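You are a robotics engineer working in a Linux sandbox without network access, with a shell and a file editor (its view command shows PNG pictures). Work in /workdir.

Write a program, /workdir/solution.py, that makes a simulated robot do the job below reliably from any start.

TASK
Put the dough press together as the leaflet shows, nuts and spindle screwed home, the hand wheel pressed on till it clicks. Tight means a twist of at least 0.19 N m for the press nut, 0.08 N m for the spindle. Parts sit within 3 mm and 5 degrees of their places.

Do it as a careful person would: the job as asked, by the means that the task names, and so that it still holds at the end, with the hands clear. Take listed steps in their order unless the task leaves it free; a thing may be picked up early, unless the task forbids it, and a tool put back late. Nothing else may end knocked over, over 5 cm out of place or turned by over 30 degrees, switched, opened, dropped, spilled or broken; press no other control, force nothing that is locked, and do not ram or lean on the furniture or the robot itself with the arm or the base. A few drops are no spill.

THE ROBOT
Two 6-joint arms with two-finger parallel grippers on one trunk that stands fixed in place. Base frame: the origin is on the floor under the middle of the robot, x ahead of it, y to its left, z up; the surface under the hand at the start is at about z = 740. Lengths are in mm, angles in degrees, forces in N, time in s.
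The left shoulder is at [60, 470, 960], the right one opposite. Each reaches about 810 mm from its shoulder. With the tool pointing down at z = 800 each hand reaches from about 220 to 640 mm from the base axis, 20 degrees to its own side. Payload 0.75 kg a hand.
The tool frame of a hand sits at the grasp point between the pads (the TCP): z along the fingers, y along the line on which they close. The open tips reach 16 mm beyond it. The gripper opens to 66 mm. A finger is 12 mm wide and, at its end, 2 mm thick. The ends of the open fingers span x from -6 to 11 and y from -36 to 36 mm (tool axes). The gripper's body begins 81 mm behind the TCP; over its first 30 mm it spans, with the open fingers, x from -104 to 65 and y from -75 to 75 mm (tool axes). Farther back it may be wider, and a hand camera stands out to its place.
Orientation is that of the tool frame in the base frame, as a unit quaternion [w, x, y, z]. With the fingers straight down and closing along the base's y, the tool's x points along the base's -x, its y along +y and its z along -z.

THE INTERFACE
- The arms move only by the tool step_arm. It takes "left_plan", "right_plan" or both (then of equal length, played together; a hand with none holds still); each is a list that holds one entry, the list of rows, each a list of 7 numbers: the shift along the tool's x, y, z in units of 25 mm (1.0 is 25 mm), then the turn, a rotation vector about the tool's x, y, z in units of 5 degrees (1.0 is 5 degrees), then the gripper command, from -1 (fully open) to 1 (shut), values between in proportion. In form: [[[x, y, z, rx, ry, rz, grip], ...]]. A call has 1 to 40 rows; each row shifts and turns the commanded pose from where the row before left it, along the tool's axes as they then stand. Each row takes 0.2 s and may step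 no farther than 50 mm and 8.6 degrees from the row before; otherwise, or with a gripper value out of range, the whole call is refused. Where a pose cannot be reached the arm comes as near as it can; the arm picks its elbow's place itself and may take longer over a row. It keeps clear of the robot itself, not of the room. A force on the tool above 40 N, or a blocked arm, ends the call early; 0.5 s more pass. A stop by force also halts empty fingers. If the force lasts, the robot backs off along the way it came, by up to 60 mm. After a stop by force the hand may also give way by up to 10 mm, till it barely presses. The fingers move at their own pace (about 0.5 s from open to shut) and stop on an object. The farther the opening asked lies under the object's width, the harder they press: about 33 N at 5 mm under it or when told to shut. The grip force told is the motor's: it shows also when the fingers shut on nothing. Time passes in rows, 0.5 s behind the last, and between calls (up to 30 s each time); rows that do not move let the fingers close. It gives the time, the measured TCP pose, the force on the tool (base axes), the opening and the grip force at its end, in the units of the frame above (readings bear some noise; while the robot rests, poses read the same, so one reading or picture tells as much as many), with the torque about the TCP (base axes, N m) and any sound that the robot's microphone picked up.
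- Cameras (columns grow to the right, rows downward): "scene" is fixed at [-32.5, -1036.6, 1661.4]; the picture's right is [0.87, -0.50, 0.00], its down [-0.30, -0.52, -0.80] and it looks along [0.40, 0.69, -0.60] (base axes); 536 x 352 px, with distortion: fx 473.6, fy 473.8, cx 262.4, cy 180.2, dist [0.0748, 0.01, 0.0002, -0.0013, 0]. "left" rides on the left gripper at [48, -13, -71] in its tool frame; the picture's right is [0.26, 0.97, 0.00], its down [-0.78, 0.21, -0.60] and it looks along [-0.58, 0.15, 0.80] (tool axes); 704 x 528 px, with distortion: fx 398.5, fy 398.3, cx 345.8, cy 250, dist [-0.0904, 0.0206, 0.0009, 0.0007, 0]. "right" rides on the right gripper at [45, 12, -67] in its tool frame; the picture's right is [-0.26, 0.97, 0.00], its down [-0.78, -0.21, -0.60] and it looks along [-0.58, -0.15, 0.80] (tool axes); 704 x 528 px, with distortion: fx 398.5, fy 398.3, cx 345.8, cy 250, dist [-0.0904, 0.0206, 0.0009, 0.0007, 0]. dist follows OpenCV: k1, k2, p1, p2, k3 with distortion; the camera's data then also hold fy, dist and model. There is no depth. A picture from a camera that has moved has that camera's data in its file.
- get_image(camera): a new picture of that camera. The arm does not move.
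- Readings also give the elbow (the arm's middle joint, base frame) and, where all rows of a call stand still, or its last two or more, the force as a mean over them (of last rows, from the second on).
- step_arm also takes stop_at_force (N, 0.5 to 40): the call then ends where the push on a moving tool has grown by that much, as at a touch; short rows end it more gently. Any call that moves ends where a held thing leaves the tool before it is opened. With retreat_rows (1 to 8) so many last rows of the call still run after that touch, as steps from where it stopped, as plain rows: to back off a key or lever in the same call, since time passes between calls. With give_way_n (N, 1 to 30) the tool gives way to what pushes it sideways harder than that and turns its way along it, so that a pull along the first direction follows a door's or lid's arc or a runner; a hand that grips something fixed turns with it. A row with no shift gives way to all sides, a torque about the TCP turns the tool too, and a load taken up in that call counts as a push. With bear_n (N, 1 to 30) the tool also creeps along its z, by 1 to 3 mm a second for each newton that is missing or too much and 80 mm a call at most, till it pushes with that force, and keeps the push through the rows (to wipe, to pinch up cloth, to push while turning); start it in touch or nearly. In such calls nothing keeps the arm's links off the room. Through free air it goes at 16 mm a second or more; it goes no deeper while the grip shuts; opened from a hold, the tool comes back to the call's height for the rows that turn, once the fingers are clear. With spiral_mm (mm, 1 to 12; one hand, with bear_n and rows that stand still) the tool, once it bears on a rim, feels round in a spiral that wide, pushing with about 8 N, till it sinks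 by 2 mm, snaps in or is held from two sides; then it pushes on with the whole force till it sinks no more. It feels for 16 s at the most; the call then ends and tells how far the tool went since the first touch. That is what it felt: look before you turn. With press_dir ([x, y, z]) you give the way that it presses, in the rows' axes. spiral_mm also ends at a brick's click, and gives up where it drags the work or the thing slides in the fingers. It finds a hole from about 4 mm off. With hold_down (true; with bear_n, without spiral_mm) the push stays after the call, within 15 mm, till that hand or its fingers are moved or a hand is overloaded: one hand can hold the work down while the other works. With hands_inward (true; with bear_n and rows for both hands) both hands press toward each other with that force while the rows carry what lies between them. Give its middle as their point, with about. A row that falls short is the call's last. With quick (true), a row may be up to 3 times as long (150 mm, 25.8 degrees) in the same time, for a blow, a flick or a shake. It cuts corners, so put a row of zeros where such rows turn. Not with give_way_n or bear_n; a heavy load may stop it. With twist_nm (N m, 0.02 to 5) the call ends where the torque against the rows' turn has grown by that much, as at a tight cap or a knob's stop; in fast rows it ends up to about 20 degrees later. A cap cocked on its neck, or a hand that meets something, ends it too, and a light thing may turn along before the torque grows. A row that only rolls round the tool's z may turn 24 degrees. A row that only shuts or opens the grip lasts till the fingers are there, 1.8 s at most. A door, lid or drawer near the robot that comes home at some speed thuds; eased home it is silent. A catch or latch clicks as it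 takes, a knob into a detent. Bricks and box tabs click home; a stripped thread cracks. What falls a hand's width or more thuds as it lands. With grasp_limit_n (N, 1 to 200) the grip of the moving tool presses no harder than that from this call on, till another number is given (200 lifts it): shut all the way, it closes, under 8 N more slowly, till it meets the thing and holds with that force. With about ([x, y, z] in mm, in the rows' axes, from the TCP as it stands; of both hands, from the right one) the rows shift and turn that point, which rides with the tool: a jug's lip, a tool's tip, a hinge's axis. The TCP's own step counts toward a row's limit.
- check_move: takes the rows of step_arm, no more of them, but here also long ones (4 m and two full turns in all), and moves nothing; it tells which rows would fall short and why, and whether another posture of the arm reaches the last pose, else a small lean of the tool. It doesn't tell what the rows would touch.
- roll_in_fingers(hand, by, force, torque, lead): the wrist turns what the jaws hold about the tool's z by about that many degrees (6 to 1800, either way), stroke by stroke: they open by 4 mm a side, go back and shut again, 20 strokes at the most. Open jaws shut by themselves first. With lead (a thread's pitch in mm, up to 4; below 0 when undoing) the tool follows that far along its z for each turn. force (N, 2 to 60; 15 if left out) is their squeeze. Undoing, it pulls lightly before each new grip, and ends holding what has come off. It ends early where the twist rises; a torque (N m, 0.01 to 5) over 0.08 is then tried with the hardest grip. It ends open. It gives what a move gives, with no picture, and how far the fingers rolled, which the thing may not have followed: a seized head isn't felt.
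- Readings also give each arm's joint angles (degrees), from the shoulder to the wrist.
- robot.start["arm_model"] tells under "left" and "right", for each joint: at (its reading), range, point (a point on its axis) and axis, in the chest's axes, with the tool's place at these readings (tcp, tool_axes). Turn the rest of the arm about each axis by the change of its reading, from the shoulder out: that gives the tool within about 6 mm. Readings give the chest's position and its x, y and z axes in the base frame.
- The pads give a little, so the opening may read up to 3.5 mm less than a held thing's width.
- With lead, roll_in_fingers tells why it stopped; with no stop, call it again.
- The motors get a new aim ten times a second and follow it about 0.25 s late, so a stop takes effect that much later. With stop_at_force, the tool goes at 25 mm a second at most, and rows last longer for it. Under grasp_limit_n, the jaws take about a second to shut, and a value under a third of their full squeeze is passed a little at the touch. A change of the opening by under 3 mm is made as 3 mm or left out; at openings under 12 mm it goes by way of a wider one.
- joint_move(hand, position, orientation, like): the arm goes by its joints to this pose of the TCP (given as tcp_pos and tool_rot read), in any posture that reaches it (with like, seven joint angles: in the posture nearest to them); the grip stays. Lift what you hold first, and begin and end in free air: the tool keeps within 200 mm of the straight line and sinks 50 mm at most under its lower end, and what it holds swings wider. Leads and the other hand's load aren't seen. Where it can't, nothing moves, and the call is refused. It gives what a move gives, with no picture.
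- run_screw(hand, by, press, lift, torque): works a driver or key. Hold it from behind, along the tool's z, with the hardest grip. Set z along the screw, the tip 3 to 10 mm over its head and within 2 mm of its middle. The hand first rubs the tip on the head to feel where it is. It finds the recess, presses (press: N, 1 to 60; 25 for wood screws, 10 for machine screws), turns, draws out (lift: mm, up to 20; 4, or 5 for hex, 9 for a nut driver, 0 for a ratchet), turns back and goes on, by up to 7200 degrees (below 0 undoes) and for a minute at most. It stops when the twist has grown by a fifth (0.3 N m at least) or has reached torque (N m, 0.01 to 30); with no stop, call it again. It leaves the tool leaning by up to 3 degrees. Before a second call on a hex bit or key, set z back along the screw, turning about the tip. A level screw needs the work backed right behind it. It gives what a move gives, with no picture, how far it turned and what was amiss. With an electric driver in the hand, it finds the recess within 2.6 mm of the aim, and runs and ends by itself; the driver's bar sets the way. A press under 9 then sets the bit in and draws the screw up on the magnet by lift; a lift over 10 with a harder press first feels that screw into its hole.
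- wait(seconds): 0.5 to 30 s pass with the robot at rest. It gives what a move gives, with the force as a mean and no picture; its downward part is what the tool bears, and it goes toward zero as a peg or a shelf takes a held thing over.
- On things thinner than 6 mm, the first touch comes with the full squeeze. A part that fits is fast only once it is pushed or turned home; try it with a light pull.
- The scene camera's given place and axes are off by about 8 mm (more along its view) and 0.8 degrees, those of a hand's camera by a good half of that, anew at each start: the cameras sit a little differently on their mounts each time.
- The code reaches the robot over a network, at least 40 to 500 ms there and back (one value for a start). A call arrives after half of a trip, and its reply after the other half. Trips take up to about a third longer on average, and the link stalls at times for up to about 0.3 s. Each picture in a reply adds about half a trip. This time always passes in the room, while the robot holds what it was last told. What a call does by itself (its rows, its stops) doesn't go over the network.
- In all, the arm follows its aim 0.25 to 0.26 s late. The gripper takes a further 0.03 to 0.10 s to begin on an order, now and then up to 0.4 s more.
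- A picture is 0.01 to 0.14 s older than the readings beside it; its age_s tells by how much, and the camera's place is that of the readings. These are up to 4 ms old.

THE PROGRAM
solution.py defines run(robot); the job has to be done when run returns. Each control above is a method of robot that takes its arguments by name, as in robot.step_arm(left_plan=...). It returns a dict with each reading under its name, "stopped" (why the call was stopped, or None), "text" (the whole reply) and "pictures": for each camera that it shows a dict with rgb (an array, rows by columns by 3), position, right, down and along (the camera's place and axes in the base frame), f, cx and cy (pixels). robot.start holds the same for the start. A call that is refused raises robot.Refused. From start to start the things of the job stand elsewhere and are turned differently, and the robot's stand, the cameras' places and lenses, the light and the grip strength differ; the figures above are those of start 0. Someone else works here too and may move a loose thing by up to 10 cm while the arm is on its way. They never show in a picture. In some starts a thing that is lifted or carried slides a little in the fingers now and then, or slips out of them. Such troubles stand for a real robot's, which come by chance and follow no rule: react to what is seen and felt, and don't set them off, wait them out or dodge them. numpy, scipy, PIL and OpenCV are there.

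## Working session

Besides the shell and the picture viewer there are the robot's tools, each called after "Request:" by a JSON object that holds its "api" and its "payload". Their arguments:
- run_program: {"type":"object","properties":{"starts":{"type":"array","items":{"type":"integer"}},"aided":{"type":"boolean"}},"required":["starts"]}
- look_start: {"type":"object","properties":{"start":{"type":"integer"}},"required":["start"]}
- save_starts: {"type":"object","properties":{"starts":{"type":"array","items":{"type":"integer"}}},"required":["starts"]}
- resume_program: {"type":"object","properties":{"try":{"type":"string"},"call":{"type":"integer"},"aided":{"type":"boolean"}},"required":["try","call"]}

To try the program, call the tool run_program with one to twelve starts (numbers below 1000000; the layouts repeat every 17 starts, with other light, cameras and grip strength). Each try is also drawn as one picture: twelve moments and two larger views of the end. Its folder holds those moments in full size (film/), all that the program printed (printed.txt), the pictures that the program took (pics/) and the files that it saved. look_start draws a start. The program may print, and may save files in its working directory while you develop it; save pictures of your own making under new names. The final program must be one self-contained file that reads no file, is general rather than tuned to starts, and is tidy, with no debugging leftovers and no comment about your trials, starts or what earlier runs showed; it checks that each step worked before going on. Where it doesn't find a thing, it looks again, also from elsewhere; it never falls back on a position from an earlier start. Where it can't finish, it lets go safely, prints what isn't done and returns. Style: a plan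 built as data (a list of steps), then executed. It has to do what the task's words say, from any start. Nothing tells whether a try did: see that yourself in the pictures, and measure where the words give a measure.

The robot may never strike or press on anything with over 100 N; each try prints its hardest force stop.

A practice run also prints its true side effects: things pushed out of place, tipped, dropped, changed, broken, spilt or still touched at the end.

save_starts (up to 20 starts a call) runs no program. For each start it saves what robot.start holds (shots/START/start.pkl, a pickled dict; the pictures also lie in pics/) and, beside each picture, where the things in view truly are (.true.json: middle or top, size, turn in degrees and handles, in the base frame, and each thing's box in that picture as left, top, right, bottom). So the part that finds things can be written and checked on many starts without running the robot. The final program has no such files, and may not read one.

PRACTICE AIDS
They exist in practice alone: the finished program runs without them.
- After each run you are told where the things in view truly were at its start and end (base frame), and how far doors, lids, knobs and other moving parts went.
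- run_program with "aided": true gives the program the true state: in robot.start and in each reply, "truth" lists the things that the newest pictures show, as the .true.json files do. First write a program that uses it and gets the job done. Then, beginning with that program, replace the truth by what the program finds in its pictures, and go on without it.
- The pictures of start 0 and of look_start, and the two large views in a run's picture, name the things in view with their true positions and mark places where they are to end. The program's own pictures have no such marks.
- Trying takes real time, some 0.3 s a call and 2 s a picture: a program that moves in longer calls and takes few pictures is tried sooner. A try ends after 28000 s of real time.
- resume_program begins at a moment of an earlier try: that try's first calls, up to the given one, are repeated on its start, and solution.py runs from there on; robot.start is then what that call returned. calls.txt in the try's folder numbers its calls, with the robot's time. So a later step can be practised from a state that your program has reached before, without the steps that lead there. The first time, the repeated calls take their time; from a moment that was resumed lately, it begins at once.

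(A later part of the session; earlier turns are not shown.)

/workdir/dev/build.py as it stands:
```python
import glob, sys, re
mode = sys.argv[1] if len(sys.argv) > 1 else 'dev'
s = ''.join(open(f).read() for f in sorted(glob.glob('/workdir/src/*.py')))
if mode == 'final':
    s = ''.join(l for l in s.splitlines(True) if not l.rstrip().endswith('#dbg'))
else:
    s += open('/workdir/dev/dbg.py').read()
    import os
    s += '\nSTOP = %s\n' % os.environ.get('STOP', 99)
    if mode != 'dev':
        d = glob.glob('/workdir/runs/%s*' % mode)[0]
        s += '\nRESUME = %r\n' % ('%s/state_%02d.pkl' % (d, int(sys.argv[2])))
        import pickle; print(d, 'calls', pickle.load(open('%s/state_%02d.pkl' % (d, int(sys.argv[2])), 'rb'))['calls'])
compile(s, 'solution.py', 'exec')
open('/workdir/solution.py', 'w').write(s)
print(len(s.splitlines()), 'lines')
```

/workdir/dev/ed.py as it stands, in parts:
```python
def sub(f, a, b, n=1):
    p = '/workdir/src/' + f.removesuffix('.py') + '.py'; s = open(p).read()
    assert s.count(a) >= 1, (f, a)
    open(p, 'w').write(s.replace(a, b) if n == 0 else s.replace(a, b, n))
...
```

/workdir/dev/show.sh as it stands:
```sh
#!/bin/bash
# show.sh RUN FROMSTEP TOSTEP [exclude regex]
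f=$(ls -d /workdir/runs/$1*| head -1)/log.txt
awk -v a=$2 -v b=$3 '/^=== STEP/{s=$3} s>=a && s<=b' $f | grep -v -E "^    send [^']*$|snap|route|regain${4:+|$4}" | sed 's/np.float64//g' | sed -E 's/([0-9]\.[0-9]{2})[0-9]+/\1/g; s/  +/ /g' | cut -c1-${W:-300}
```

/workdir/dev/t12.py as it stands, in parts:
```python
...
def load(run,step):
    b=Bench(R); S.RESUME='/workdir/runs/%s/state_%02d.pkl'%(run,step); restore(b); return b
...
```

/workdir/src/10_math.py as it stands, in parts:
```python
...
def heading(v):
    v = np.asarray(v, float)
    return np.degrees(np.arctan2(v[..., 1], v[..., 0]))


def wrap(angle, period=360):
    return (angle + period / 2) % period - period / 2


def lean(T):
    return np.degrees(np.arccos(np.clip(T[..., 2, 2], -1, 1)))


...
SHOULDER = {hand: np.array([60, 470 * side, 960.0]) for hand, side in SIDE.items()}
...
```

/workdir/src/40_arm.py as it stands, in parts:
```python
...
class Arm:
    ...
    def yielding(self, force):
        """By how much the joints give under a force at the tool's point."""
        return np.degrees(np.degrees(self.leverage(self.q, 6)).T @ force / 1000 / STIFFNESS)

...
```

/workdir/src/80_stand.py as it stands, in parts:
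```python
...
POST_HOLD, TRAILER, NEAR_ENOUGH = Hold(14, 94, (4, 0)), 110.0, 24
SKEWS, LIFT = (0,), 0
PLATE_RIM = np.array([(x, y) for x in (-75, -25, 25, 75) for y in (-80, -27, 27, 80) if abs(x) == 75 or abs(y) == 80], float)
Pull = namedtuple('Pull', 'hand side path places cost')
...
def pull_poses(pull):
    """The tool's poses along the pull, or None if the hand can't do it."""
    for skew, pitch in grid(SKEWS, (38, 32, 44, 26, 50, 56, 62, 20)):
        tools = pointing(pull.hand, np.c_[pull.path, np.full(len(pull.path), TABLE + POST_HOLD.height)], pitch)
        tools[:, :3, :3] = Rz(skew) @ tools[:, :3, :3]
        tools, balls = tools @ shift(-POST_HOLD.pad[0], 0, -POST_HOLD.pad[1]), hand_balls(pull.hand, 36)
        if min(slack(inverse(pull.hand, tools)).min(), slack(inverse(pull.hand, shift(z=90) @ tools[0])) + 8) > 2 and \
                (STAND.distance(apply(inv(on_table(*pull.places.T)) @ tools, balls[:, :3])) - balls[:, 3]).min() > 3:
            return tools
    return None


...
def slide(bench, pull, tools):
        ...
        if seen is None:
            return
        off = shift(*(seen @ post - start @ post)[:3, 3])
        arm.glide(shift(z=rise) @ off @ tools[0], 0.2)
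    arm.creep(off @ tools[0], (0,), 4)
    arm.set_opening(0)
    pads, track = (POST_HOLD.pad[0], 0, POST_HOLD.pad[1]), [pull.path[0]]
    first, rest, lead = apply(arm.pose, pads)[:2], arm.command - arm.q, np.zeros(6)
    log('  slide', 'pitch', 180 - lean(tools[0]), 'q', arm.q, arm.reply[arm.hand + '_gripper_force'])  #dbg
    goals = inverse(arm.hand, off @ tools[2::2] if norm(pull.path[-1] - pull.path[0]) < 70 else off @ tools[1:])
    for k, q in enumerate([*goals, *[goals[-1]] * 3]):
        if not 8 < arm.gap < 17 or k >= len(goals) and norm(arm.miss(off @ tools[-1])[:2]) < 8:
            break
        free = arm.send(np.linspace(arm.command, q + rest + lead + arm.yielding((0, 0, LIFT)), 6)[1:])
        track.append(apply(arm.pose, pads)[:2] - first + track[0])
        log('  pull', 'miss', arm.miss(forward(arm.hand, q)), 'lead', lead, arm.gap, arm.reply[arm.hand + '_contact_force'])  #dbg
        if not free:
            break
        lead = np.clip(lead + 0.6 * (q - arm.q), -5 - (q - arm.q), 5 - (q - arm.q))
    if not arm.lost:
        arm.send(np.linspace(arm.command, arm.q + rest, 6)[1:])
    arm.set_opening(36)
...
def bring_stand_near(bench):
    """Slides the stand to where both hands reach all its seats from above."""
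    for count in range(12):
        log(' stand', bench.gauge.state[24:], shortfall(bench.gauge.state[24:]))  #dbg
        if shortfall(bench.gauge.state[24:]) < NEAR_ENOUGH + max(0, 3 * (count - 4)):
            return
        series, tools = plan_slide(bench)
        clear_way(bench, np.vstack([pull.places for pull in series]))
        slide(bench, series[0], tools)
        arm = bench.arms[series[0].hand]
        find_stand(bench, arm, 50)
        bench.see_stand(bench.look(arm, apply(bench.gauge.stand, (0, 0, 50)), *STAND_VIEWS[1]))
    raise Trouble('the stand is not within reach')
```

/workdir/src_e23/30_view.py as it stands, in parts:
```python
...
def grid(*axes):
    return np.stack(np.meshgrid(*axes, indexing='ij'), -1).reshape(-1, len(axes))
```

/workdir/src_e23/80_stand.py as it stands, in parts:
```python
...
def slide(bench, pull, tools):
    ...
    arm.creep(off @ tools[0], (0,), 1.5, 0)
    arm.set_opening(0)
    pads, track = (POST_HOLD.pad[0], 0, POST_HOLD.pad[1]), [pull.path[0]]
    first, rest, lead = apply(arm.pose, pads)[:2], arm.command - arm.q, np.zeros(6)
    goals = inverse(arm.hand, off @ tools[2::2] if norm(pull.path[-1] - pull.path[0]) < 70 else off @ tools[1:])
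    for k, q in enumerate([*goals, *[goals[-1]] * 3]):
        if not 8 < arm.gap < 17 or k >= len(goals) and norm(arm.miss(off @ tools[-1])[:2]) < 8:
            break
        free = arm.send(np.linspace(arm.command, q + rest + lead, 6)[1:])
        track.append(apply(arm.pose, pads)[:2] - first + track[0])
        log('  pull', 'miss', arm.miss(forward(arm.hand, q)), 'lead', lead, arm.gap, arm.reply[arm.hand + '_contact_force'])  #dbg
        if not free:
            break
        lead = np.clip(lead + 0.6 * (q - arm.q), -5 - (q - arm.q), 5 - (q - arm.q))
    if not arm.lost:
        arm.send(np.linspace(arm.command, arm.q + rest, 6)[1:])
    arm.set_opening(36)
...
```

```bash
cd /workdir && for s in 12 29 46 63; do echo == $s; W=170 dev/show.sh 020_start$s 3 3 | grep -E "stand |slide|pull" | cut -c1-170 | head -42; done
```

```text
== 12
=== STEP 3 slide the stand within reach t 95.5 cpu 22.03 calls 59
 stand [606.97 114.29 263.71] 760.68
 slide plan 123.95 [('l', 1, [-128.0, 22.0], [541.0, 128.0, 200.0]), ('l', 1, [-125.0, 34.0], [436.0, 125.0, 157.0]), ('r', 1, [-130.0, -93.0], [297.0, 56.0, 182.0]), ('r
 stand left 0 0.66 48.0 [-0.46 -0.4 -0.47 -0.01 0.03 0.02]
 stand left 0 0.71 159.74 [-0.48 -0.88 0.21 -0.08 0.03 0.06]
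 slide pitch 38.0 q [35.66 59.91 43.06 -0.31 39.09 0.34] 25.0
 pull miss [-7.44 -0.8 3.22] lead [0. 0. 0. 0. 0. 0.] 13.9 [-19.3, 14.8, -0.2]
 stand left 0 0.76 601.21 [ 0.1 0.8 -0.43 -0.11 -0.09 -0.16]
 stand [604.48 116.09 262.61] 756.79
 slide plan 125.8 [('l', 1, [-128.0, 22.0], [538.0, 129.0, 198.0]), ('l', 1, [-125.0, 34.0], [433.0, 127.0, 157.0]), ('r', 1, [-130.0, -94.0], [294.0, 57.0, 182.0]), ('r'
 stand left 0 0.6 51.0 [ 0.03 -0.6 -0.3 -0.03 0. -0.03]
 stand left 0 0.73 171.71 [ 0.19 -0.82 0.33 -0.09 0. -0.01]
 slide pitch 38.0 q [35.77 58.75 45.81 -0.24 37.84 0.38] 23.8
 pull miss [-6.52 -1.24 5.23] lead [0. 0. 0. 0. 0. 0.] 13.9 [32.2, -22.2, -6.9]
 pull miss [-13.9 -0.79 5.42] lead [ 0.21 -0.81 0.83 0.22 0.33 -0.32] 13.9 [-19.2, 14.1, 0.1]
 stand left 0 0.77 609.95 [ 0.07 0.62 -0.32 -0.1 -0.08 -0.12]
 stand [597.63 117.93 259.45] 743.2
 slide plan 120.39 [('l', 1, [-103.0, 18.0], [546.0, 131.0, 207.0]), ('l', 1, [-126.0, 33.0], [447.0, 126.0, 161.0]), ('r', 1, [-132.0, -91.0], [306.0, 55.0, 182.0]), ('r
 stand left 0 0.59 51.0 [ 0.06 -0.79 -0.4 -0.04 0.02 -0.04]
 stand left 0 0.75 179.01 [ 0.18 -0.82 0.71 0.01 0.01 0.06]
 slide pitch 38.0 q [36.16 56.19 50.12 -0.09 36.02 0.34] 24.6
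 pull miss [-7.08 -0.44 2.37] lead [0. 0. 0. 0. 0. 0.] 13.9 [31.4, -21.6, -3.3]
 pull miss [-4.67 -4.37 3.24] lead [ 0.22 -0.57 0.51 0.09 0.82 -0.1 ] 13.5 [30.1, -20.7, -4.2]
 pull miss [ 2.47 -1.26 16.43] lead [ 0.53 -0.8 0.46 0.13 1.33 -0.08] 0.0 [-1.2, 1.2, -1.1]
 stand left 0 0.76 602.97 [-0.27 0.3 -0.4 -0.06 -0.04 -0.13]
 stand [589.88 120.48 255.64] 727.79
 slide plan 105.69 [('l', 1, [-157.0, 29.0], [500.0, 124.0, 180.0]), ('r', 1, [-70.0, -39.0], [429.0, 86.0, 181.0]), ('r', 1, [-135.0, -86.0], [293.0, 3.0, 185.0])] 0.0
 stand left 0 0.62 60.0 [-0.08 -0.42 -0.01 -0.04 -0.01 0.07]
 stand left 0 0.7 216.96 [-0.13 -0.91 0.37 -0.08 0.06 0.04]
 slide pitch 32.0 q [36.7 57.71 45.21 -0.54 45.28 0.63] 25.7
 pull miss [-6.74 -1.29 3.53] lead [0. 0. 0. 0. 0. 0.] 13.9 [29.9, -20.4, -3.4]
 pull miss [ 5.86 -3.98 15.49] lead [ 0.29 -0.5 0.32 -0.13 0.82 0.2 ] 0.0 [0.2, -1.1, -0.7]
 stand left 0 0.75 593.31 [-0.36 0.17 -0.12 -0.06 -0.06 -0.05]
 stand [580.4 123.61 250.45] 708.07
 slide plan 98.19 [('l', 1, [-157.0, 31.0], [487.0, 124.0, 176.0]), ('r', 1, [-59.0, -54.0], [423.0, 79.0, 187.0]), ('r', 1, [-135.0, -86.0], [288.0, -7.0, 186.0])] 0.0
 stand left 0 0.74 71.0 [-0.01 -1.14 0.08 -0.03 0.04 0.1 ]
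 stand left 0 0.74 232.3 [-0.03 -0.37 0.31 -0.03 0.04 0.03]
 slide pitch 32.0 q [37.27 53.7 52.99 -0.12 41.62 0.39] 24.7
 pull miss [-8.48 -0.05 3.31] lead [0. 0. 0. 0. 0. 0.] 13.9 [27.9, -21.9, -3.0]
 pull miss [-3.02 -2.66 3.96] lead [ 0.31 -0.86 1.11 -0.19 0.21 0.19] 13.9 [27.1, -18.0, -4.1]
 pull miss [ 8.59 -2.55 12.68] lead [ 0.51 -1.08 0.95 -0.12 0.79 0.26] 0.0 [1.0, 0.1, -0.9]
 stand left 0 0.74 594.93 [-0.32 -0.31 0.31 -0.02 -0. -0.08]
== 29
=== STEP 3 slide the stand within reach t 88.7 cpu 28.58 calls 59
 stand [607.05 114.91 263.93] 761.3
 slide plan 120.12 [('l', 1, [-158.0, 26.0], [520.0, 125.0, 187.0]), ('r', 1, [-95.0, -128.0], [414.0, 7.0, 203.0]), ('l', 1, [-110.0, 69.0], [327.0, 29.0, 149.0])] 0.0
 stand left 0 0.69 91.36 [ 0.44 -1.75 0.06 -0.07 0.03 0.19]
 stand left 0 0.72 175.18 [ 0.5 -1.48 0.34 -0.17 -0.04 0.06]
 slide pitch 50.0 q [ 44.06 63.29 42.74 -48.18 44.56 70.47] 26.7
 pull miss [-1.94 1.47 7.55] lead [0. 0. 0. 0. 0. 0.] 13.6 [26.6, -25.0, -8.3]
 pull miss [-0.45 0.75 7.15] lead [ 0.04 -0.8 0.71 -0. 0.14 0.06] 13.9 [24.6, -23.7, -9.7]
 pull miss [1.87 0.41 5.95] lead [-0.01 -1.47 1.2 0.1 0.01 -0.12] 13.6 [22.3, -23.1, -5.5]
 pull miss [-8.21 -4.83 3.75] lead [-0.08 -1.72 1.02 0.34 0.2 -0.05] 0.0 [4.4, -5.0, -0.8]
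 stand left 0 0.77 566.76 [ 0.68 -0.27 -0.27 -0.03 -0.06 -0.14]
 stand [574.33 128.84 248.42] 698.11
 slide plan 104.01 [('l', 1, [-147.0, 63.0], [491.0, 157.0, 172.0]), ('r', 1, [-136.0, -85.0], [350.0, 82.0, 182.0]), ('r', -1, [-117.0, -109.0], [299.0, 2.0, 107.0])] 2.
 stand left 0 0.74 162.53 [-0.31 -1.34 0.29 -0.15 0.01 0.15]
 stand left 0 0.76 296.31 [ 0.23 -0.7 0.8 -0.09 -0.05 0.03]
 slide pitch 38.0 q [ 44.3 54.44 53.79 -33.83 47.07 60.14] 26.0
 pull miss [-1.64 6.29 3.71] lead [0. 0. 0. 0. 0. 0.] 13.9 [23.7, -21.8, -3.9]
 pull miss [5.5 9.15 4.31] lead [-0.19 -0.67 0.68 0.38 0.38 -0.07] 13.9 [21.7, -23.4, 0.3]
 pull miss [7.07 9.43 4.41] lead [-0.72 -1.03 0.83 0.41 0.68 -0.15] 13.6 [17.8, -22.0, -1.0]
 pull miss [-10.82 -15.23 8.23] lead [-1.29 -1.27 0.8 0.26 1.11 0.21] 0.0 [-2.3, 2.9, 0.5]
 stand left 0 0.79 572.4 [ 0.33 -0.79 0.12 -0.07 0.01 -0.05]
 stand [542.76 143.9 229.38] 625.78
 slide plan 100.31 [('l', 1, [-156.0, 36.0], [434.0, 138.0, 164.0]), ('r', 1, [-130.0, -94.0], [296.0, 62.0, 184.0]), ('r', -1, [-11.0, -39.0], [297.0, 40.0, 164.0])] 0.0
 stand left 0 0.72 188.87 [ 0.36 -0.75 0.17 -0.08 -0.05 -0.02]
 stand left 0 0.73 295.79 [ 0.41 -0.51 0.39 -0.05 -0.11 -0.01]
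 slide pitch 38.0 q [ 46.75 43.88 74.25 -40.67 39.57 69.78] 20.4
 pull miss [-5.62 3.28 2.24] lead [0. 0. 0. 0. 0. 0.] 13.9 [21.2, -19.4, 0.2]
 pull miss [ 5.87 -4.43 15.07] lead [ 0.1 -0.62 0.65 0.62 0.42 -0.1 ] 0.0 [-2.1, 3.4, -1.6]
 stand left 0 0.81 546.85 [ 0.6 -1.05 -0.22 -0.1 -0.02 -0.18]
 stand [532.66 144.73 223. ] 597.08
 slide plan 102.95 [('r', 1, [-118.0, -54.0], [442.0, 74.0, 191.0]), ('r', 1, [-138.0, -80.0], [308.0, -12.0, 185.0])] 12.03
 stand right 0 0.74 88.96 [ 0.91 0.08 -1.09 -0.03 -0.07 0.03]
 stand right 0 0.7 288.06 [ 0.32 0.06 -0.42 -0. -0.12 -0.03]
 slide pitch 50.0 q [ 45.68 62.58 43.17 36.46 33.04 -48.61] 20.9
 pull miss [-8.14 2.18 3.61] lead [0. 0. 0. 0. 0. 0.] 13.9 [24.4, 24.3, -6.7]
 pull miss [-11.34 8.92 4.35] lead [ 0.32 -0.61 0.63 -0.2 0.34 0.04] 13.6 [23.0, 21.8, -1.7]
 pull miss [-3.53 8.93 12.4 ] lead [ 0.97 -0.82 0.49 -0.5 0.82 0.2 ] 0.0 [-7.1, -10.2, 3.0]
 stand right 0 0.78 566.73 [ 0.62 -0.88 -0.52 -0.09 -0.05 0.22]
 stand [526.45 127.66 214.28] 555.01
 slide plan 96.79 [('l', 1, [-125.0, 35.0], [434.0, 124.0, 163.0]), ('r', 1, [-131.0, -92.0], [295.0, 50.0, 183.0]), ('r', -1, [-11.0, -38.0], [296.0, 28.0, 163.0])] 0.0
 stand left 0 0.74 200.98 [ 1.21 -0.3 0. -0.02 -0.11 0.17]
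 stand left 0 0.74 291.81 [ 1.17 -0.49 0.81 -0. -0.09 0.03]
== 46
=== STEP 3 slide the stand within reach t 89.4 cpu 27.39 calls 59
 stand [607.52 114.96 263.85] 762.46
 slide plan 120.49 [('l', 1, [-79.0, 13.0], [568.0, 132.0, 224.0]), ('l', 1, [-156.0, 35.0], [455.0, 124.0, 162.0]), ('r', 1, [-133.0, -89.0], [314.0, 53.0, 182.0]), ('r'
 stand left 0 0.68 51.0 [-0.58 -0.41 -0.66 -0.01 0.03 0.03]
 stand left 0 0.74 158.09 [-0.48 -1. 0.61 -0.09 0.09 0.05]
 slide pitch 38.0 q [35.49 60.1 43.53 -0.02 38.99 -0.06] 26.2
 pull miss [-7.12 0.4 7.81] lead [0. 0. 0. 0. 0. 0.] 13.7 [-13.3, 9.6, -2.5]
 stand left 0 0.77 605.7 [ 1.23 1. -0.24 -0.14 -0.15 -0.11]
 stand [606.89 115.81 263.71] 761.79
 slide plan 123.95 [('l', 1, [-128.0, 21.0], [540.0, 130.0, 200.0]), ('l', 1, [-126.0, 34.0], [436.0, 127.0, 157.0]), ('r', 1, [-130.0, -93.0], [297.0, 57.0, 182.0]), ('r
 stand left 0 0.71 50.0 [ 0.31 0.18 -0.02 0. -0.02 -0.01]
 stand left 0 0.71 122.2 [-0.16 -0.69 0.56 -0.07 0.01 0.02]
 slide pitch 38.0 q [35.5 59.86 43.51 -0.1 39.45 0.25] 26.7
 pull miss [-11.65 0.64 6.07] lead [0. 0. 0. 0. 0. 0.] 13.7 [-19.8, 12.9, -0.5]
 stand left 0 0.75 596.51 [ 0.63 -0.23 -0.3 -0.16 -0.1 -0.14]
 stand [606.2 115.74 263.23] 760.3
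 slide plan 120.49 [('l', 1, [-79.0, 13.0], [567.0, 132.0, 223.0]), ('l', 1, [-156.0, 35.0], [453.0, 124.0, 162.0]), ('r', 1, [-133.0, -89.0], [312.0, 54.0, 182.0]), ('r'
 stand left 0 0.58 48.0 [-0.17 -0.37 -0.1 -0.02 -0. 0. ]
 stand left 0 0.74 122.16 [-0.12 -0.57 0.57 -0.04 0.06 -0. ]
 slide pitch 38.0 q [35.55 60.33 42.7 0.11 39.86 0.06] 27.1
 pull miss [-8.43 1.16 6.74] lead [0. 0. 0. 0. 0. 0.] 13.7 [-16.3, 11.3, -2.9]
 stand left 0 0.76 601.49 [ 0.44 0.21 -0.45 -0.13 -0.08 -0.13]
 stand [606.17 115.69 263.17] 760.21
 slide plan 123.95 [('l', 1, [-128.0, 22.0], [540.0, 129.0, 199.0]), ('l', 1, [-125.0, 34.0], [435.0, 126.0, 157.0]), ('r', 1, [-130.0, -93.0], [296.0, 57.0, 182.0]), ('r
 stand left 0 0.66 49.0 [-0.33 -0.35 -0.08 -0.01 -0. 0.01]
 stand left 0 0.72 120.13 [-0.24 -0.81 0.38 -0.05 0.06 0.01]
 slide pitch 38.0 q [35.6 59.82 44.63 -0.17 38.26 0.22] 20.9
 pull miss [-12.66 0.91 10.6 ] lead [0. 0. 0. 0. 0. 0.] 13.7 [-12.3, 8.5, -2.6]
 stand left 0 0.76 602.01 [-0.04 -0.23 -0.44 -0.14 -0.06 -0.25]
 stand [605.91 115.77 263.01] 759.72
 slide plan 123.95 [('l', 1, [-128.0, 22.0], [539.0, 129.0, 199.0]), ('l', 1, [-125.0, 34.0], [434.0, 126.0, 157.0]), ('r', 1, [-130.0, -93.0], [295.0, 57.0, 182.0]), ('r
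 stand left 0 0.67 50.0 [ 0.01 -0.34 0.03 -0. -0.01 -0.02]
 stand left 0 0.73 124.18 [-0.22 -0.88 0.47 -0.04 0.04 0.01]
 slide pitch 38.0 q [35.6 59.28 45.26 -0.01 37.63 0.03] 27.0
 pull miss [-12.72 1.14 7.25] lead [0. 0. 0. 0. 0. 0.] 13.7 [-18.6, 13.2, -1.1]
 stand left 0 0.75 593.83 [ 0.38 -0.29 -0.48 -0.14 -0.06 -0.11]
 stand [605.23 115.82 262.75] 758.25
 slide plan 124.47 [('l', 1, [-128.0, 22.0], [539.0, 129.0, 199.0]), ('l', 1, [-125.0, 34.0], [434.0, 126.0, 157.0]), ('r', 1, [-130.0, -94.0], [295.0, 57.0, 182.0]), ('r
== 63
=== STEP 3 slide the stand within reach t 96.1 cpu 22.68 calls 59
 stand [607.28 114.72 263.78] 761.74
 slide plan 120.12 [('l', 1, [-158.0, 26.0], [520.0, 124.0, 187.0]), ('r', 1, [-95.0, -128.0], [414.0, 7.0, 202.0]), ('l', 1, [-110.0, 69.0], [327.0, 29.0, 149.0])] 0.0
 stand left 0 0.62 89.95 [-0.35 -1.56 -0.31 -0.06 0.07 0.23]
 stand left 0 0.78 213.25 [-0.21 -1.3 0.16 -0.09 0.05 0.15]
 slide pitch 50.0 q [ 44.06 63.61 41.49 -47.5 45.6 69.12] 26.8
 pull miss [-10.6 3.32 4.46] lead [0. 0. 0. 0. 0. 0.] 13.7 [-13.9, 14.4, 0.5]
 stand left 0 0.76 611.91 [ 0.33 -0.06 -0.36 -0.22 -0.09 -0.2 ]
 stand [601.8 116.98 261.17] 751.71
 slide plan 117.59 [('l', 1, [-158.0, 27.0], [514.0, 125.0, 185.0]), ('r', 1, [-93.0, -49.0], [423.0, 73.0, 182.0]), ('r', 1, [-110.0, -70.0], [312.0, 5.0, 185.0])] 0.0
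 stand left 0 0.7 118.44 [-0.36 -1.1 0.3 -0.08 0.07 0.16]
 stand left 0 0.76 279.99 [ 0.14 -0.58 0.61 -0.04 0.02 0.02]
 slide pitch 44.0 q [ 43.59 63.24 39.34 -38.48 49.08 61.16] 26.8
 pull miss [-13.74 3.21 4.37] lead [0. 0. 0. 0. 0. 0.] 13.7 [-20.4, 19.9, 1.9]
 stand left 0 0.78 625.36 [ 0.14 -0.16 -0.55 -0.19 -0.09 -0.19]
 stand [599.6 117.58 259.98] 747.38
 slide plan 117.59 [('l', 1, [-158.0, 28.0], [511.0, 124.0, 184.0]), ('r', 1, [-92.0, -50.0], [420.0, 73.0, 182.0]), ('r', 1, [-109.0, -70.0], [309.0, 5.0, 185.0])] 0.0
 stand left 0 0.71 120.35 [-0.13 -1.01 0.18 -0.06 0.06 0.08]
 stand left 0 0.74 261.21 [-0. -0.94 0.37 -0.04 0.02 0.06]
 slide pitch 44.0 q [ 43.72 62.81 40.12 -38.53 49.11 61.5 ] 26.6
 pull miss [-15.12 3. 4.28] lead [0. 0. 0. 0. 0. 0.] 13.7 [-15.1, 15.8, -0.4]
 stand left 0 0.77 628.76 [ 0.05 -0.05 -0.61 -0.18 -0.07 -0.17]
 stand [596.99 118.35 258.72] 742.21
 slide plan 115.83 [('l', 1, [-128.0, 23.0], [530.0, 128.0, 195.0]), ('r', 1, [-98.0, -127.0], [425.0, 7.0, 203.0]), ('l', 1, [-111.0, 67.0], [339.0, 28.0, 150.0])] 0.0
 stand left 0 0.75 129.92 [-0.47 -0.66 0.11 -0.07 0.05 0.08]
 stand left 0 0.76 270.16 [ 0.01 -0.62 0.49 -0.03 0.03 0. ]
 slide pitch 44.0 q [ 43.96 61.48 43.01 -38.87 48.14 62.38] 27.6
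 pull miss [-9.55 2.6 6.77] lead [0. 0. 0. 0. 0. 0.] 13.7 [-17.2, 17.9, 1.4]
 stand left 0 0.78 614.55 [-0.11 -0.15 -0.87 -0.17 -0.03 -0.13]
 stand [594.94 119.3 257.53] 738.4
 slide plan 118.73 [('l', 1, [-157.0, 28.0], [506.0, 124.0, 182.0]), ('r', 1, [-140.0, -77.0], [365.0, 47.0, 182.0]), ('r', -1, [-35.0, -48.0], [352.0, 21.0, 151.0])] 0.0
 stand left 0 0.74 127.09 [-0.2 -0.83 0.04 -0.07 0.06 0.03]
 stand left 0 0.75 264.14 [ 0.31 -0.64 0.29 -0.04 0. 0.05]
 slide pitch 44.0 q [ 43.96 61.08 43.69 -39.4 47.67 62.64] 26.1
 pull miss [-14.77 3.11 5. ] lead [0. 0. 0. 0. 0. 0.] 13.7 [-12.4, 12.7, 0.1]
 stand left 0 0.77 628.69 [-0.27 -0.44 -0.58 -0.14 -0.06 -0.11]
 stand [592.14 120.17 256.09] 732.74
 slide plan 118.73 [('l', 1, [-157.0, 29.0], [502.0, 124.0, 181.0]), ('r', 1, [-140.0, -78.0], [362.0, 47.0, 182.0]), ('r', -1, [-35.0, -49.0], [349.0, 21.0, 151.0])] 0.0
```

```bash
cd /workdir && for s in 40 41 42 43 44 45 46 47 48 49; do echo "== $s ($((s%17)))  $(grep -a -E '^ stand \[' runs/019_start$s/log.txt | head -1) pulls $(grep -a -c ' slide pitch' runs/019_start$s/log.txt) grip $(grep -a ' slide pitch' runs/019_start$s/log.txt | awk '{print $NF}' | tr '\n' ' ') slips $(grep -a -E 'pull miss' runs/019_start$s/log.txt | grep -c ' 0.0 \[')"; done; ls shots; python - <<'E'
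import json,glob
for s in range(17):
    f=glob.glob(f'shots/{s}/pics/*scene.true.json')
    if not f: continue
    d=json.load(open(f[0]))
    d=d['things'] if isinstance(d,dict) and 'things' in d else d
    for t in d:
        if t['name']=='press stand': print(s,[round(v) for v in t['centre']],round(t['yaw']))
E
```

```text
== 40 (6)   stand [533.83 -15.39 253.56] 502.98 pulls 0 grip  slips 3
== 41 (7)   stand [407.9   28.68 286.05] 254.47 pulls 0 grip  slips 3
== 42 (8)   stand [600.13 147.93  93.88] 647.54 pulls 0 grip  slips 5
== 43 (9)   stand [530.88   0.45 274.24] 495.4 pulls 0 grip  slips 2
== 44 (10)   stand [490.26 -21.72 267.98] 397.7 pulls 0 grip  slips 6
== 45 (11)   stand [501.4   56.73 285.1 ] 462.43 pulls 0 grip  slips 0
== 46 (12)   stand [607.66 115.14 263.84] 762.94 pulls 0 grip  slips 8
== 47 (13)   stand [413.08 -21.96 292.41] 218.36 pulls 0 grip  slips 1
== 48 (14)   stand [444.92  15.2  110.52] 192.56 pulls 0 grip  slips 1
== 49 (15)   stand [470.07 122.92  32.32] 473.58 pulls 0 grip  slips 3
0
1
10
11
12
13
14
15
16
2
3
4
5
6
7
8
9
0 [506, -119, 823] -80
1 [557, -123, 823] -170
2 [490, -42, 823] -115
3 [591, -8, 823] -129
4 [511, -8, 823] -15
5 [521, -73, 823] 84
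6 [528, -21, 823] -107
7 [406, 27, 823] -73
8 [596, 138, 823] 93
9 [533, 4, 823] -85
10 [487, -20, 823] -92
11 [500, 56, 823] -75
12 [609, 112, 823] -96
13 [411, -28, 823] -68
14 [438, 4, 823] 109
15 [472, 122, 823] 32
16 [566, -25, 823] -91
```

```bash
cd /workdir && cat src/10_math.py src/40_arm.py
```

```text
"""Puts the dough press together as its leaflet shows.

Lengths are in mm and angles in degrees; poses are 4 x 4 matrices.  Things are found by fitting their
edges in the hand cameras' pictures, and the same fits teach the program how far each arm's readings are off.
"""
from collections import Counter, namedtuple
from contextlib import suppress
from functools import cached_property
from itertools import islice

import cv2
import numpy as np

cv2.setNumThreads(1)
norm = np.linalg.norm


# ---------------------------------------------------------------- poses

def turn(axis, angle):
    """Rotation about the x (0), y (1) or z (2) axis; angle may be an array."""
    c, s = np.cos(np.radians(angle)), np.sin(np.radians(angle))
    i, j = (axis + 1) % 3, (axis + 2) % 3
    R = np.zeros(np.shape(angle) + (3, 3))
    R[..., axis, axis], R[..., i, i], R[..., j, j], R[..., i, j], R[..., j, i] = 1, c, c, -s, s
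    return R


def Rx(angle):
    return turn(0, angle)


def Ry(angle):
    return turn(1, angle)


def Rz(angle):
    return turn(2, angle)


def frame(R=np.eye(3), p=(0, 0, 0)):
    T = np.zeros(max(np.shape(R)[:-2], np.shape(p)[:-1], key=len) + (4, 4))
    T[..., :3, :3], T[..., :3, 3], T[..., 3, 3] = R, p, 1
    return T


def shift(x=0, y=0, z=0):
    return frame(p=(x, y, z))


def inv(T):
    R = np.swapaxes(T[..., :3, :3], -1, -2)
    return frame(R, -(R @ T[..., :3, 3:])[..., 0])


def apply(T, P):
    if T.ndim == 2:
        return np.asarray(P, float) @ T[:3, :3].T + T[:3, 3]
    return np.asarray(P, float) @ np.swapaxes(T[..., :3, :3], -1, -2) + T[..., None, :3, 3]


def nudge(x):
    """The pose made of the shift x[:3] and the rotation vector x[3:], for one x or many."""
    x = np.asarray(x, float)
    if x.ndim == 1:
        return frame(cv2.Rodrigues(np.radians(x[3:]))[0], x[:3])
    K, half = np.cross(np.eye(3), np.radians(x[:, None, 3:])), norm(x[:, 3:], axis=1)[:, None, None] / 360
    return frame(np.eye(3) + np.sinc(2 * half) * K + np.sinc(half) ** 2 / 2 * K @ K, x[:, :3])


def rotvec(R):
    v = np.array([R[2, 1] - R[1, 2], R[0, 2] - R[2, 0], R[1, 0] - R[0, 1]]) / 2
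    angle = np.arctan2(norm(v), (np.trace(R) - 1) / 2)
    if angle > 3:
        return np.degrees(cv2.Rodrigues(np.ascontiguousarray(R))[0][:, 0])
    return np.degrees(v / np.sinc(angle / np.pi))


def between(A, B):
    """The nudge that leads from pose A to pose B, in A's axes."""
    D = inv(A) @ B
    return np.r_[D[:3, 3], rotvec(D[:3, :3])]


def heading(v):
    v = np.asarray(v, float)
    return np.degrees(np.arctan2(v[..., 1], v[..., 0]))


def wrap(angle, period=360):
    return (angle + period / 2) % period - period / 2


def lean(T):
    return np.degrees(np.arccos(np.clip(T[..., 2, 2], -1, 1)))


def from_quaternion(q):
    v = np.asarray(q[1:], float)
    return cv2.Rodrigues(2 * np.arctan2(norm(v), q[0]) * v / max(norm(v), 1e-12))[0]


def to_quaternion(R):
    v = np.radians(rotvec(R))
    return [float(np.cos(norm(v) / 2))] + (v / 2 * np.sinc(norm(v) / 2 / np.pi)).tolist()


# ---------------------------------------------------------------- the arms' geometry

TABLE, TRAY_FLOOR = 740.0, 744.0
SIDE = {'left': 1, 'right': -1}
SHOULDER = {hand: np.array([60, 470 * side, 960.0]) for hand, side in SIDE.items()}
UPPER_ARM, FOREARM, HAND, STRETCH = np.array([59.55, 0, 300]), 300.0, 199.7, 600.0
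JOINT_MIN = np.array([-170, -98, 27, -120, 14, -171])
JOINT_MAX = np.array([170, 66, 168, 120, 122, 171])
DOWN = np.diag([-1.0, 1, -1])


def forward(hand, q, elbow=False):
    """The tool's pose at the joint angles q (one set or many)."""
    q, s = np.asarray(q, float), -SIDE[hand]
    waist = Rz(s * q[..., 0])
    middle = SHOULDER[hand] + waist @ Ry(q[..., 1]) @ UPPER_ARM
    fore = waist @ Ry(q[..., 1] + q[..., 2])
    R = fore @ Rz(s * q[..., 3]) @ Ry(q[..., 4]) @ Rz(s * q[..., 5])
    T = frame(R, middle + fore[..., 2] * FOREARM + R[..., 2] * HAND)
    return (T, middle) if elbow else T


def inverse(hand, T):
    """The joint angles for one tool pose or many; beyond reach they are those of the stretched arm."""
    s, upper = -SIDE[hand], norm(UPPER_ARM)
    bend = np.degrees(np.arctan2(UPPER_ARM[0], UPPER_ARM[2]))
    w = T[..., :3, 3] - T[..., :3, 2] * HAND - SHOULDER[hand]
    d = np.maximum(norm(w, axis=-1), 10)
    at_shoulder = np.degrees(np.arccos(np.clip((upper ** 2 + d * d - FOREARM ** 2) / (2 * upper * d), -1, 1)))
    at_elbow = np.degrees(np.arccos(np.clip((d * d - upper ** 2 - FOREARM ** 2) / (2 * upper * FOREARM), -1, 1)))
    q1 = np.degrees(np.arctan2(np.hypot(w[..., 0], w[..., 1]), w[..., 2])) - at_shoulder - bend
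    q2 = at_elbow + bend
    M = np.swapaxes(Rz(heading(w)) @ Ry(q1 + q2), -1, -2) @ T[..., :3, :3]
    roll = heading(np.stack([-M[..., 2, 0], M[..., 2, 1]], -1))
    return np.stack([s * heading(w), q1, q2, s * heading(M[..., :2, 2]), lean(M), s * roll], -1)


def within_reach(hand, T):
    """The poses T; those that are too far lean outward, just enough."""
    axis, out = T[..., :3, 2], T[..., :3, 3] - SHOULDER[hand]
    far = norm(out, axis=-1, keepdims=True)
    angle = np.arccos(np.clip((axis * out).sum(-1, keepdims=True) / far, -1, 1))
    most = np.arccos(np.clip((far ** 2 + HAND ** 2 - STRETCH ** 2) / (2 * far * HAND), -1, 1))
    swing = np.cross(axis, out) / far / np.maximum(np.sin(angle), 1e-6) * np.degrees(np.maximum(angle - most, 0))
    return frame(nudge(np.concatenate([0 * swing, swing], -1))[..., :3, :3] @ T[..., :3, :3], T[..., :3, 3])


def joints_for(hand, T, beyond=0):
    return np.clip(inverse(hand, within_reach(hand, T)), JOINT_MIN - beyond, JOINT_MAX + beyond)


def slack(q):
    """How many degrees the joints have left to their nearest limit."""
    return np.minimum(q - JOINT_MIN, JOINT_MAX - q).min(-1)


def pointing(hand, p, pitch=0, roll=0):
    """A tool pose at p that leans outward from the hand's shoulder by pitch."""
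    p = np.asarray(p, float)
    return frame(Rz(heading(p - SHOULDER[hand])) @ Ry(-np.asarray(pitch, float)) @ DOWN @ Rz(roll), p)


# ---------------------------------------------------------------- one arm

STIFFNESS = np.array([43, 265, 227, 10.3, 37, 10.4])  # of the joints, in N m a radian


class Trouble(Exception):
    """A step did not work out."""


class Arm:
    """Moves one arm along joint paths.  The readings are off by self.error: six joint angles, then a nudge of the
    camera on its mount.  Friction leaves each joint behind its command, by self.lag[0] when it last turned
    backward and by self.lag[1] when it last turned forward; the commands make up for that."""

    def __init__(self, robot, hand):
        self.robot, self.hand, self.error = robot, hand, np.zeros(12)
        self.opening, self.held, self.hold, self.grip, self.clicks = FULL_OPENING, None, None, None, 0
        self.lag = np.array([[0.25, 1.0, 0.45, 0.1, 0.25, 0.2], [-0.2, -0.4, -0.45, -0.3, -0.25, -0.2]])
        self.take(robot.start)
        self.told_mount = inv(forward(hand, self.reading)) @ View(robot.start['pictures'][hand]).told
        self.way, self.command, self.lost, self.parked = np.zeros(6), self.reading.copy(), True, False

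    def take(self, reply):
        self.reply, self.gap = reply, reply[self.hand + '_finger_gap']
        told = frame(from_quaternion(reply[self.hand + '_tool_rot']), reply[self.hand + '_tcp_pos'])
        self.reading = inverse(self.hand, told)
        self.clicks += any(sound in str(reply.get('heard')) for sound in ('click', 'snap'))
        return reply

    @property
    def q(self):
        return self.reading + self.error[:6]

    @property
    def pose(self):
        return forward(self.hand, self.q)

    @property
    def mount(self):
        return self.told_mount @ nudge(self.error[6:])

    def camera(self, view, error=None):
        error = self.error if error is None else error
        return forward(self.hand, view.reading + error[:6]) @ self.told_mount @ nudge(error[6:])

    def picture(self, masked=True):
        view = View(self.robot.get_image(camera=self.hand)['pictures'][self.hand])
        view.arm, view.reading = self, inverse(self.hand, view.told @ inv(self.told_mount))
        self.reading = view.reading
        if masked:
            view.mask_fingers(inv(self.mount), self.gap + 2 * (self.opening == 0))
        return view

    def check_hold(self):
        if self.held and self.gap < self.hold.width - 7:
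            part, self.held, self.opening = self.held, None, self.hold.opening
            part.lose(self.pose[:3, 3])
            raise Trouble('the %s slipped out of the fingers' % part.name)

    def behind(self, way):
        return self.lag.mean(0) + way * (self.lag[1] - self.lag[0]) / 2

    @property
    def aim(self):
        """Where the joints would come to rest in free air."""
        return self.command + self.behind(self.way) + self.error[:6]

    def leverage(self, q, joints=3):
        """How the tool's point moves with each of the first joints."""
        return (forward(self.hand, q + 0.01 * np.eye(6)[:joints])[:, :3, 3] - forward(self.hand, q)[:3, 3]).T / 0.01

    def send(self, commands, **options):
        """Plays one row for each set of joint angles.  False if the arm was stopped."""
        poses = forward(self.hand, np.vstack([self.command, commands]))
        rows, grip = [], float(np.clip(1 - 2 * self.opening / FULL_OPENING, -1, 1))
        for a, b in zip(poses, poses[1:]):
            step = between(a, b).round(7)
            pieces = int(max(norm(step[:3]) / 48, norm(step[3:]) / 8.4)) + 1 if step[:5].any() else 1 + int(abs(step[5]) / 24)
            part = nudge(step / pieces)[:3, :3].T
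            for k in range(pieces):
                ahead = np.linalg.matrix_power(part, k) @ step[:3]
                rows.append((np.r_[ahead / 25, step[3:] / 5] / pieces).tolist() + [grip])
        for first in range(0, len(rows), 40):
            reply = self.take(self.robot.step_arm(**{self.hand + '_plan': [rows[first:first + 40]]}, **options))
            log('    send', len(rows), reply['t'], 'lag', self.reading - commands[-1], extra(reply))  #dbg
            if reply['stopped'] or 'out of reach' in reply['text']:
                self.forget_command()
                self.check_hold()
                return False
        self.command = np.array(commands[-1])
        self.check_hold()
        return True

    def forget_command(self):
        self.command, self.way, self.lost = self.reading.copy(), np.zeros(6), True

    def regain(self):
        """Gives the arm a command that is known: the pose where it stands."""
        aim = self.reading - self.behind(0)
        T = forward(self.hand, aim)
        try:
            self.take(self.robot.joint_move(hand=self.hand, position=T[:3, 3].tolist(), orientation=to_quaternion(T[:3, :3])))
            log('    regain', self.reading - aim, extra(self.reply))  #dbg
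        except self.robot.Refused:
            log('    regain refused')  #dbg
            return
        self.command, self.way, self.lost = aim, np.zeros(6), False

    def follow(self, path, pace=1.0, free=True, **options):
        """Goes through the joint angles of path, easing in and out; pace 1 is about 200 mm a second."""
        path = np.vstack([self.aim, path])
        poses = forward(self.hand, path)
        turns = lean(inv(poses[:-1]) @ poses[1:]) / 7
        moves = norm(np.diff(poses[:, :3, 3], axis=0), axis=1) / 42
        clock = np.r_[0, np.cumsum(np.max([turns, moves, abs(np.diff(path, axis=0)).max(1) / 7.5], 0) / pace + 1e-9)]
        speed = np.ones(int(clock[-1]) + 2 + min(2, int(clock[-1])))
        speed[0], speed[-2:] = 0.5, (0.5, 0.2)
        commands, last = [], path[0]
        for t in np.cumsum(speed) / speed.sum() * clock[-1]:
            q = np.array([np.interp(t, clock, column) for column in path.T])
            self.way, last = np.clip(self.way + (q - last) / 0.08, -1, 1), q
            commands.append(q - self.error[:6] - self.behind(self.way))
        if not self.send(commands, **options):
            return False
        if free and not self.lost:
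            self.learn_lag()
        return True

    def learn_lag(self):
        miss = np.linalg.solve(self.leverage(self.q), self.pose[:3, 3] - forward(self.hand, self.aim)[:3, 3])
        if abs(miss).max() > 2.5:
            self.lost = True
            return
        share = np.clip(1 + np.outer((-1, 1), self.way[:3]), 0, 1)
        self.lag[:, :3] += 0.8 * share * miss
        short = np.maximum(0.2 - (self.lag[0, :3] - self.lag[1, :3]), 0)
        self.lag[:, :3] += (1 - share) * np.outer((1, -1), short)

    def line(self, T, start=None):
        """Joint angles along the straight way to the pose T."""
        start = forward(self.hand, self.aim) if start is None else start
        step = between(start, T)
        shares = np.linspace(0, 1, int(max(norm(step[:3]) / 10, norm(step[3:]) / 4)) + 2)[1:]
        return joints_for(self.hand, start @ nudge(np.outer(shares, step)), 3)

    def glide(self, T, pace=0.3, **options):
        return self.follow(self.line(T), pace, **options)

    def miss(self, T):
        """How far the tool's point, or the foot of what it holds, is from where it would be at T."""
        return ((T - self.pose) @ (self.grip if self.held else np.eye(4)))[:3, 3]

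    def budge(self, step):
        """Shifts the commanded pose, without making up for friction."""
        shares = 1 - np.linspace(1, 0, 5 + int(norm(step) / 4))[1:] ** 1.5
        return self.send(joints_for(self.hand, frame(p=np.outer(shares, step)) @ forward(self.hand, self.command), 5))

    def creep(self, T, rises, within=1.5):
        """Comes down on T by way of the rises above it, and steers by the readings."""
        for k, rise in enumerate([*rises, *[rises[-1]] * 2]):
            miss = self.miss(shift(z=rise) @ T)
            log('   creep', rise, miss)  #dbg
            if k >= len(rises) and norm(miss[:2]) < within and miss[2] > -1.5:
                break
            self.budge(np.r_[0.7 * miss[:2], min(0.8 * miss[2], 0)])

    def yielding(self, force):
        """By how much the joints give under a force at the tool's point."""
        return np.degrees(np.degrees(self.leverage(self.q, 6)).T @ force / 1000 / STIFFNESS)

    def press(self, most):
        """Bears down harder and harder until something clicks."""
        rest, clicks = self.command.copy(), self.clicks
        for force in range(8, most + 1, 4):
            if not self.send(np.linspace(self.command, rest + self.yielding((0, 0, -force)), 4)[1:]):
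                return
            log('  press', force, self.pose[:3, 3], self.reply[self.hand + '_contact_force'], extra(self.reply))  #dbg
            if self.clicks > clicks:
                break
        self.send(np.linspace(self.command, rest, 4)[1:])

    def roll(self, angle, step=23.5, **options):
        """Turns the wrist about the tool's z; a positive angle screws in."""
        angles = np.linspace(0, -SIDE[self.hand] * angle, int(np.ceil(abs(angle) / step)) + 1)[1:]
        return self.send(self.command + np.outer(angles, np.eye(6)[5]), **options)

    @property
    def rolled(self):
        return -SIDE[self.hand] * self.command[5]

    @property
    def twist(self):
        """The torque with which the wrist screws in."""
        return -self.pose[:3, 2] @ self.reply[self.hand + '_wrist_torque']

    def set_opening(self, opening, **options):
        self.opening = opening
        return self.send([self.command] * 3, **options)

    def feel(self, force, width):
        """Bears down and feels round for an opening."""
        self.send([self.command] * 3, bear_n=force, spiral_mm=width, press_dir=(-self.pose[2, :3]).tolist())
        self.forget_command()
```

```bash
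cd /workdir/dev && python - <<'E'
from ed import *
sub('80_stand.py',"SKEWS, LIFT = (0,), 0\n","")
sub('80_stand.py',"    for skew, pitch in grid(SKEWS, (38, 32, 44, 26, 50, 56, 62, 20)):","    for skew, pitch in grid((45, -45, 35, -35, 20, -20, 0), (38, 32, 44, 26, 50, 56, 62, 20)):")
sub('80_stand.py'," + lead + arm.yielding((0, 0, LIFT)), 6)"," + lead, 6)")
sub('80_stand.py','''"""The tool's poses along the pull, or None if the hand can't do it."""''','''"""The tool's poses along the pull, or None if the hand can't do it.  Held askew, a pad pushes the post along."""''')
sub('80_stand.py',"'pitch', 180 - lean(tools[0]),","'pitch', 180 - lean(tools[0]), 'skew', wrap(heading(tools[0][:2, 2]) - heading(tools[0][:2, 3] - SHOULDER[arm.hand][:2])),")
sub('80_stand.py',"for count in range(12):","for count in range(20):")
E
cd /workdir && STOP=4 python dev/build.py && python dev/smoke.py 2>&1 | tail -2; cat dev/ed.py
```

```text
2094 lines
Trying to check the hand cameras: the left camera does not show the fingers
Not done: check the hand cameras; look over the left side; look over the right side; slide the stand within reach; look over the right side again; look over the left side again; lay the noodle die in the cradle; lay the ribbon die in its ring; set the barrel on the die; put the piston in the barrel; put the yoke on the studs; screw the first nut home; screw the second nut home; screw the spindle home; press the hand wheel on
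def sub(f, a, b, n=1):
    p = '/workdir/src/' + f.removesuffix('.py') + '.py'; s = open(p).read()
    assert s.count(a) >= 1, (f, a)
    open(p, 'w').write(s.replace(a, b) if n == 0 else s.replace(a, b, n))
def cut(f, a, b, new):
    p = '/workdir/src/' + f.removesuffix('.py') + '.py'; s = open(p).read()
    i = s.index(a); j = len(s) if b is None else s.index(b, i)
    open(p, 'w').write(s[:i] + new + s[j:])
```

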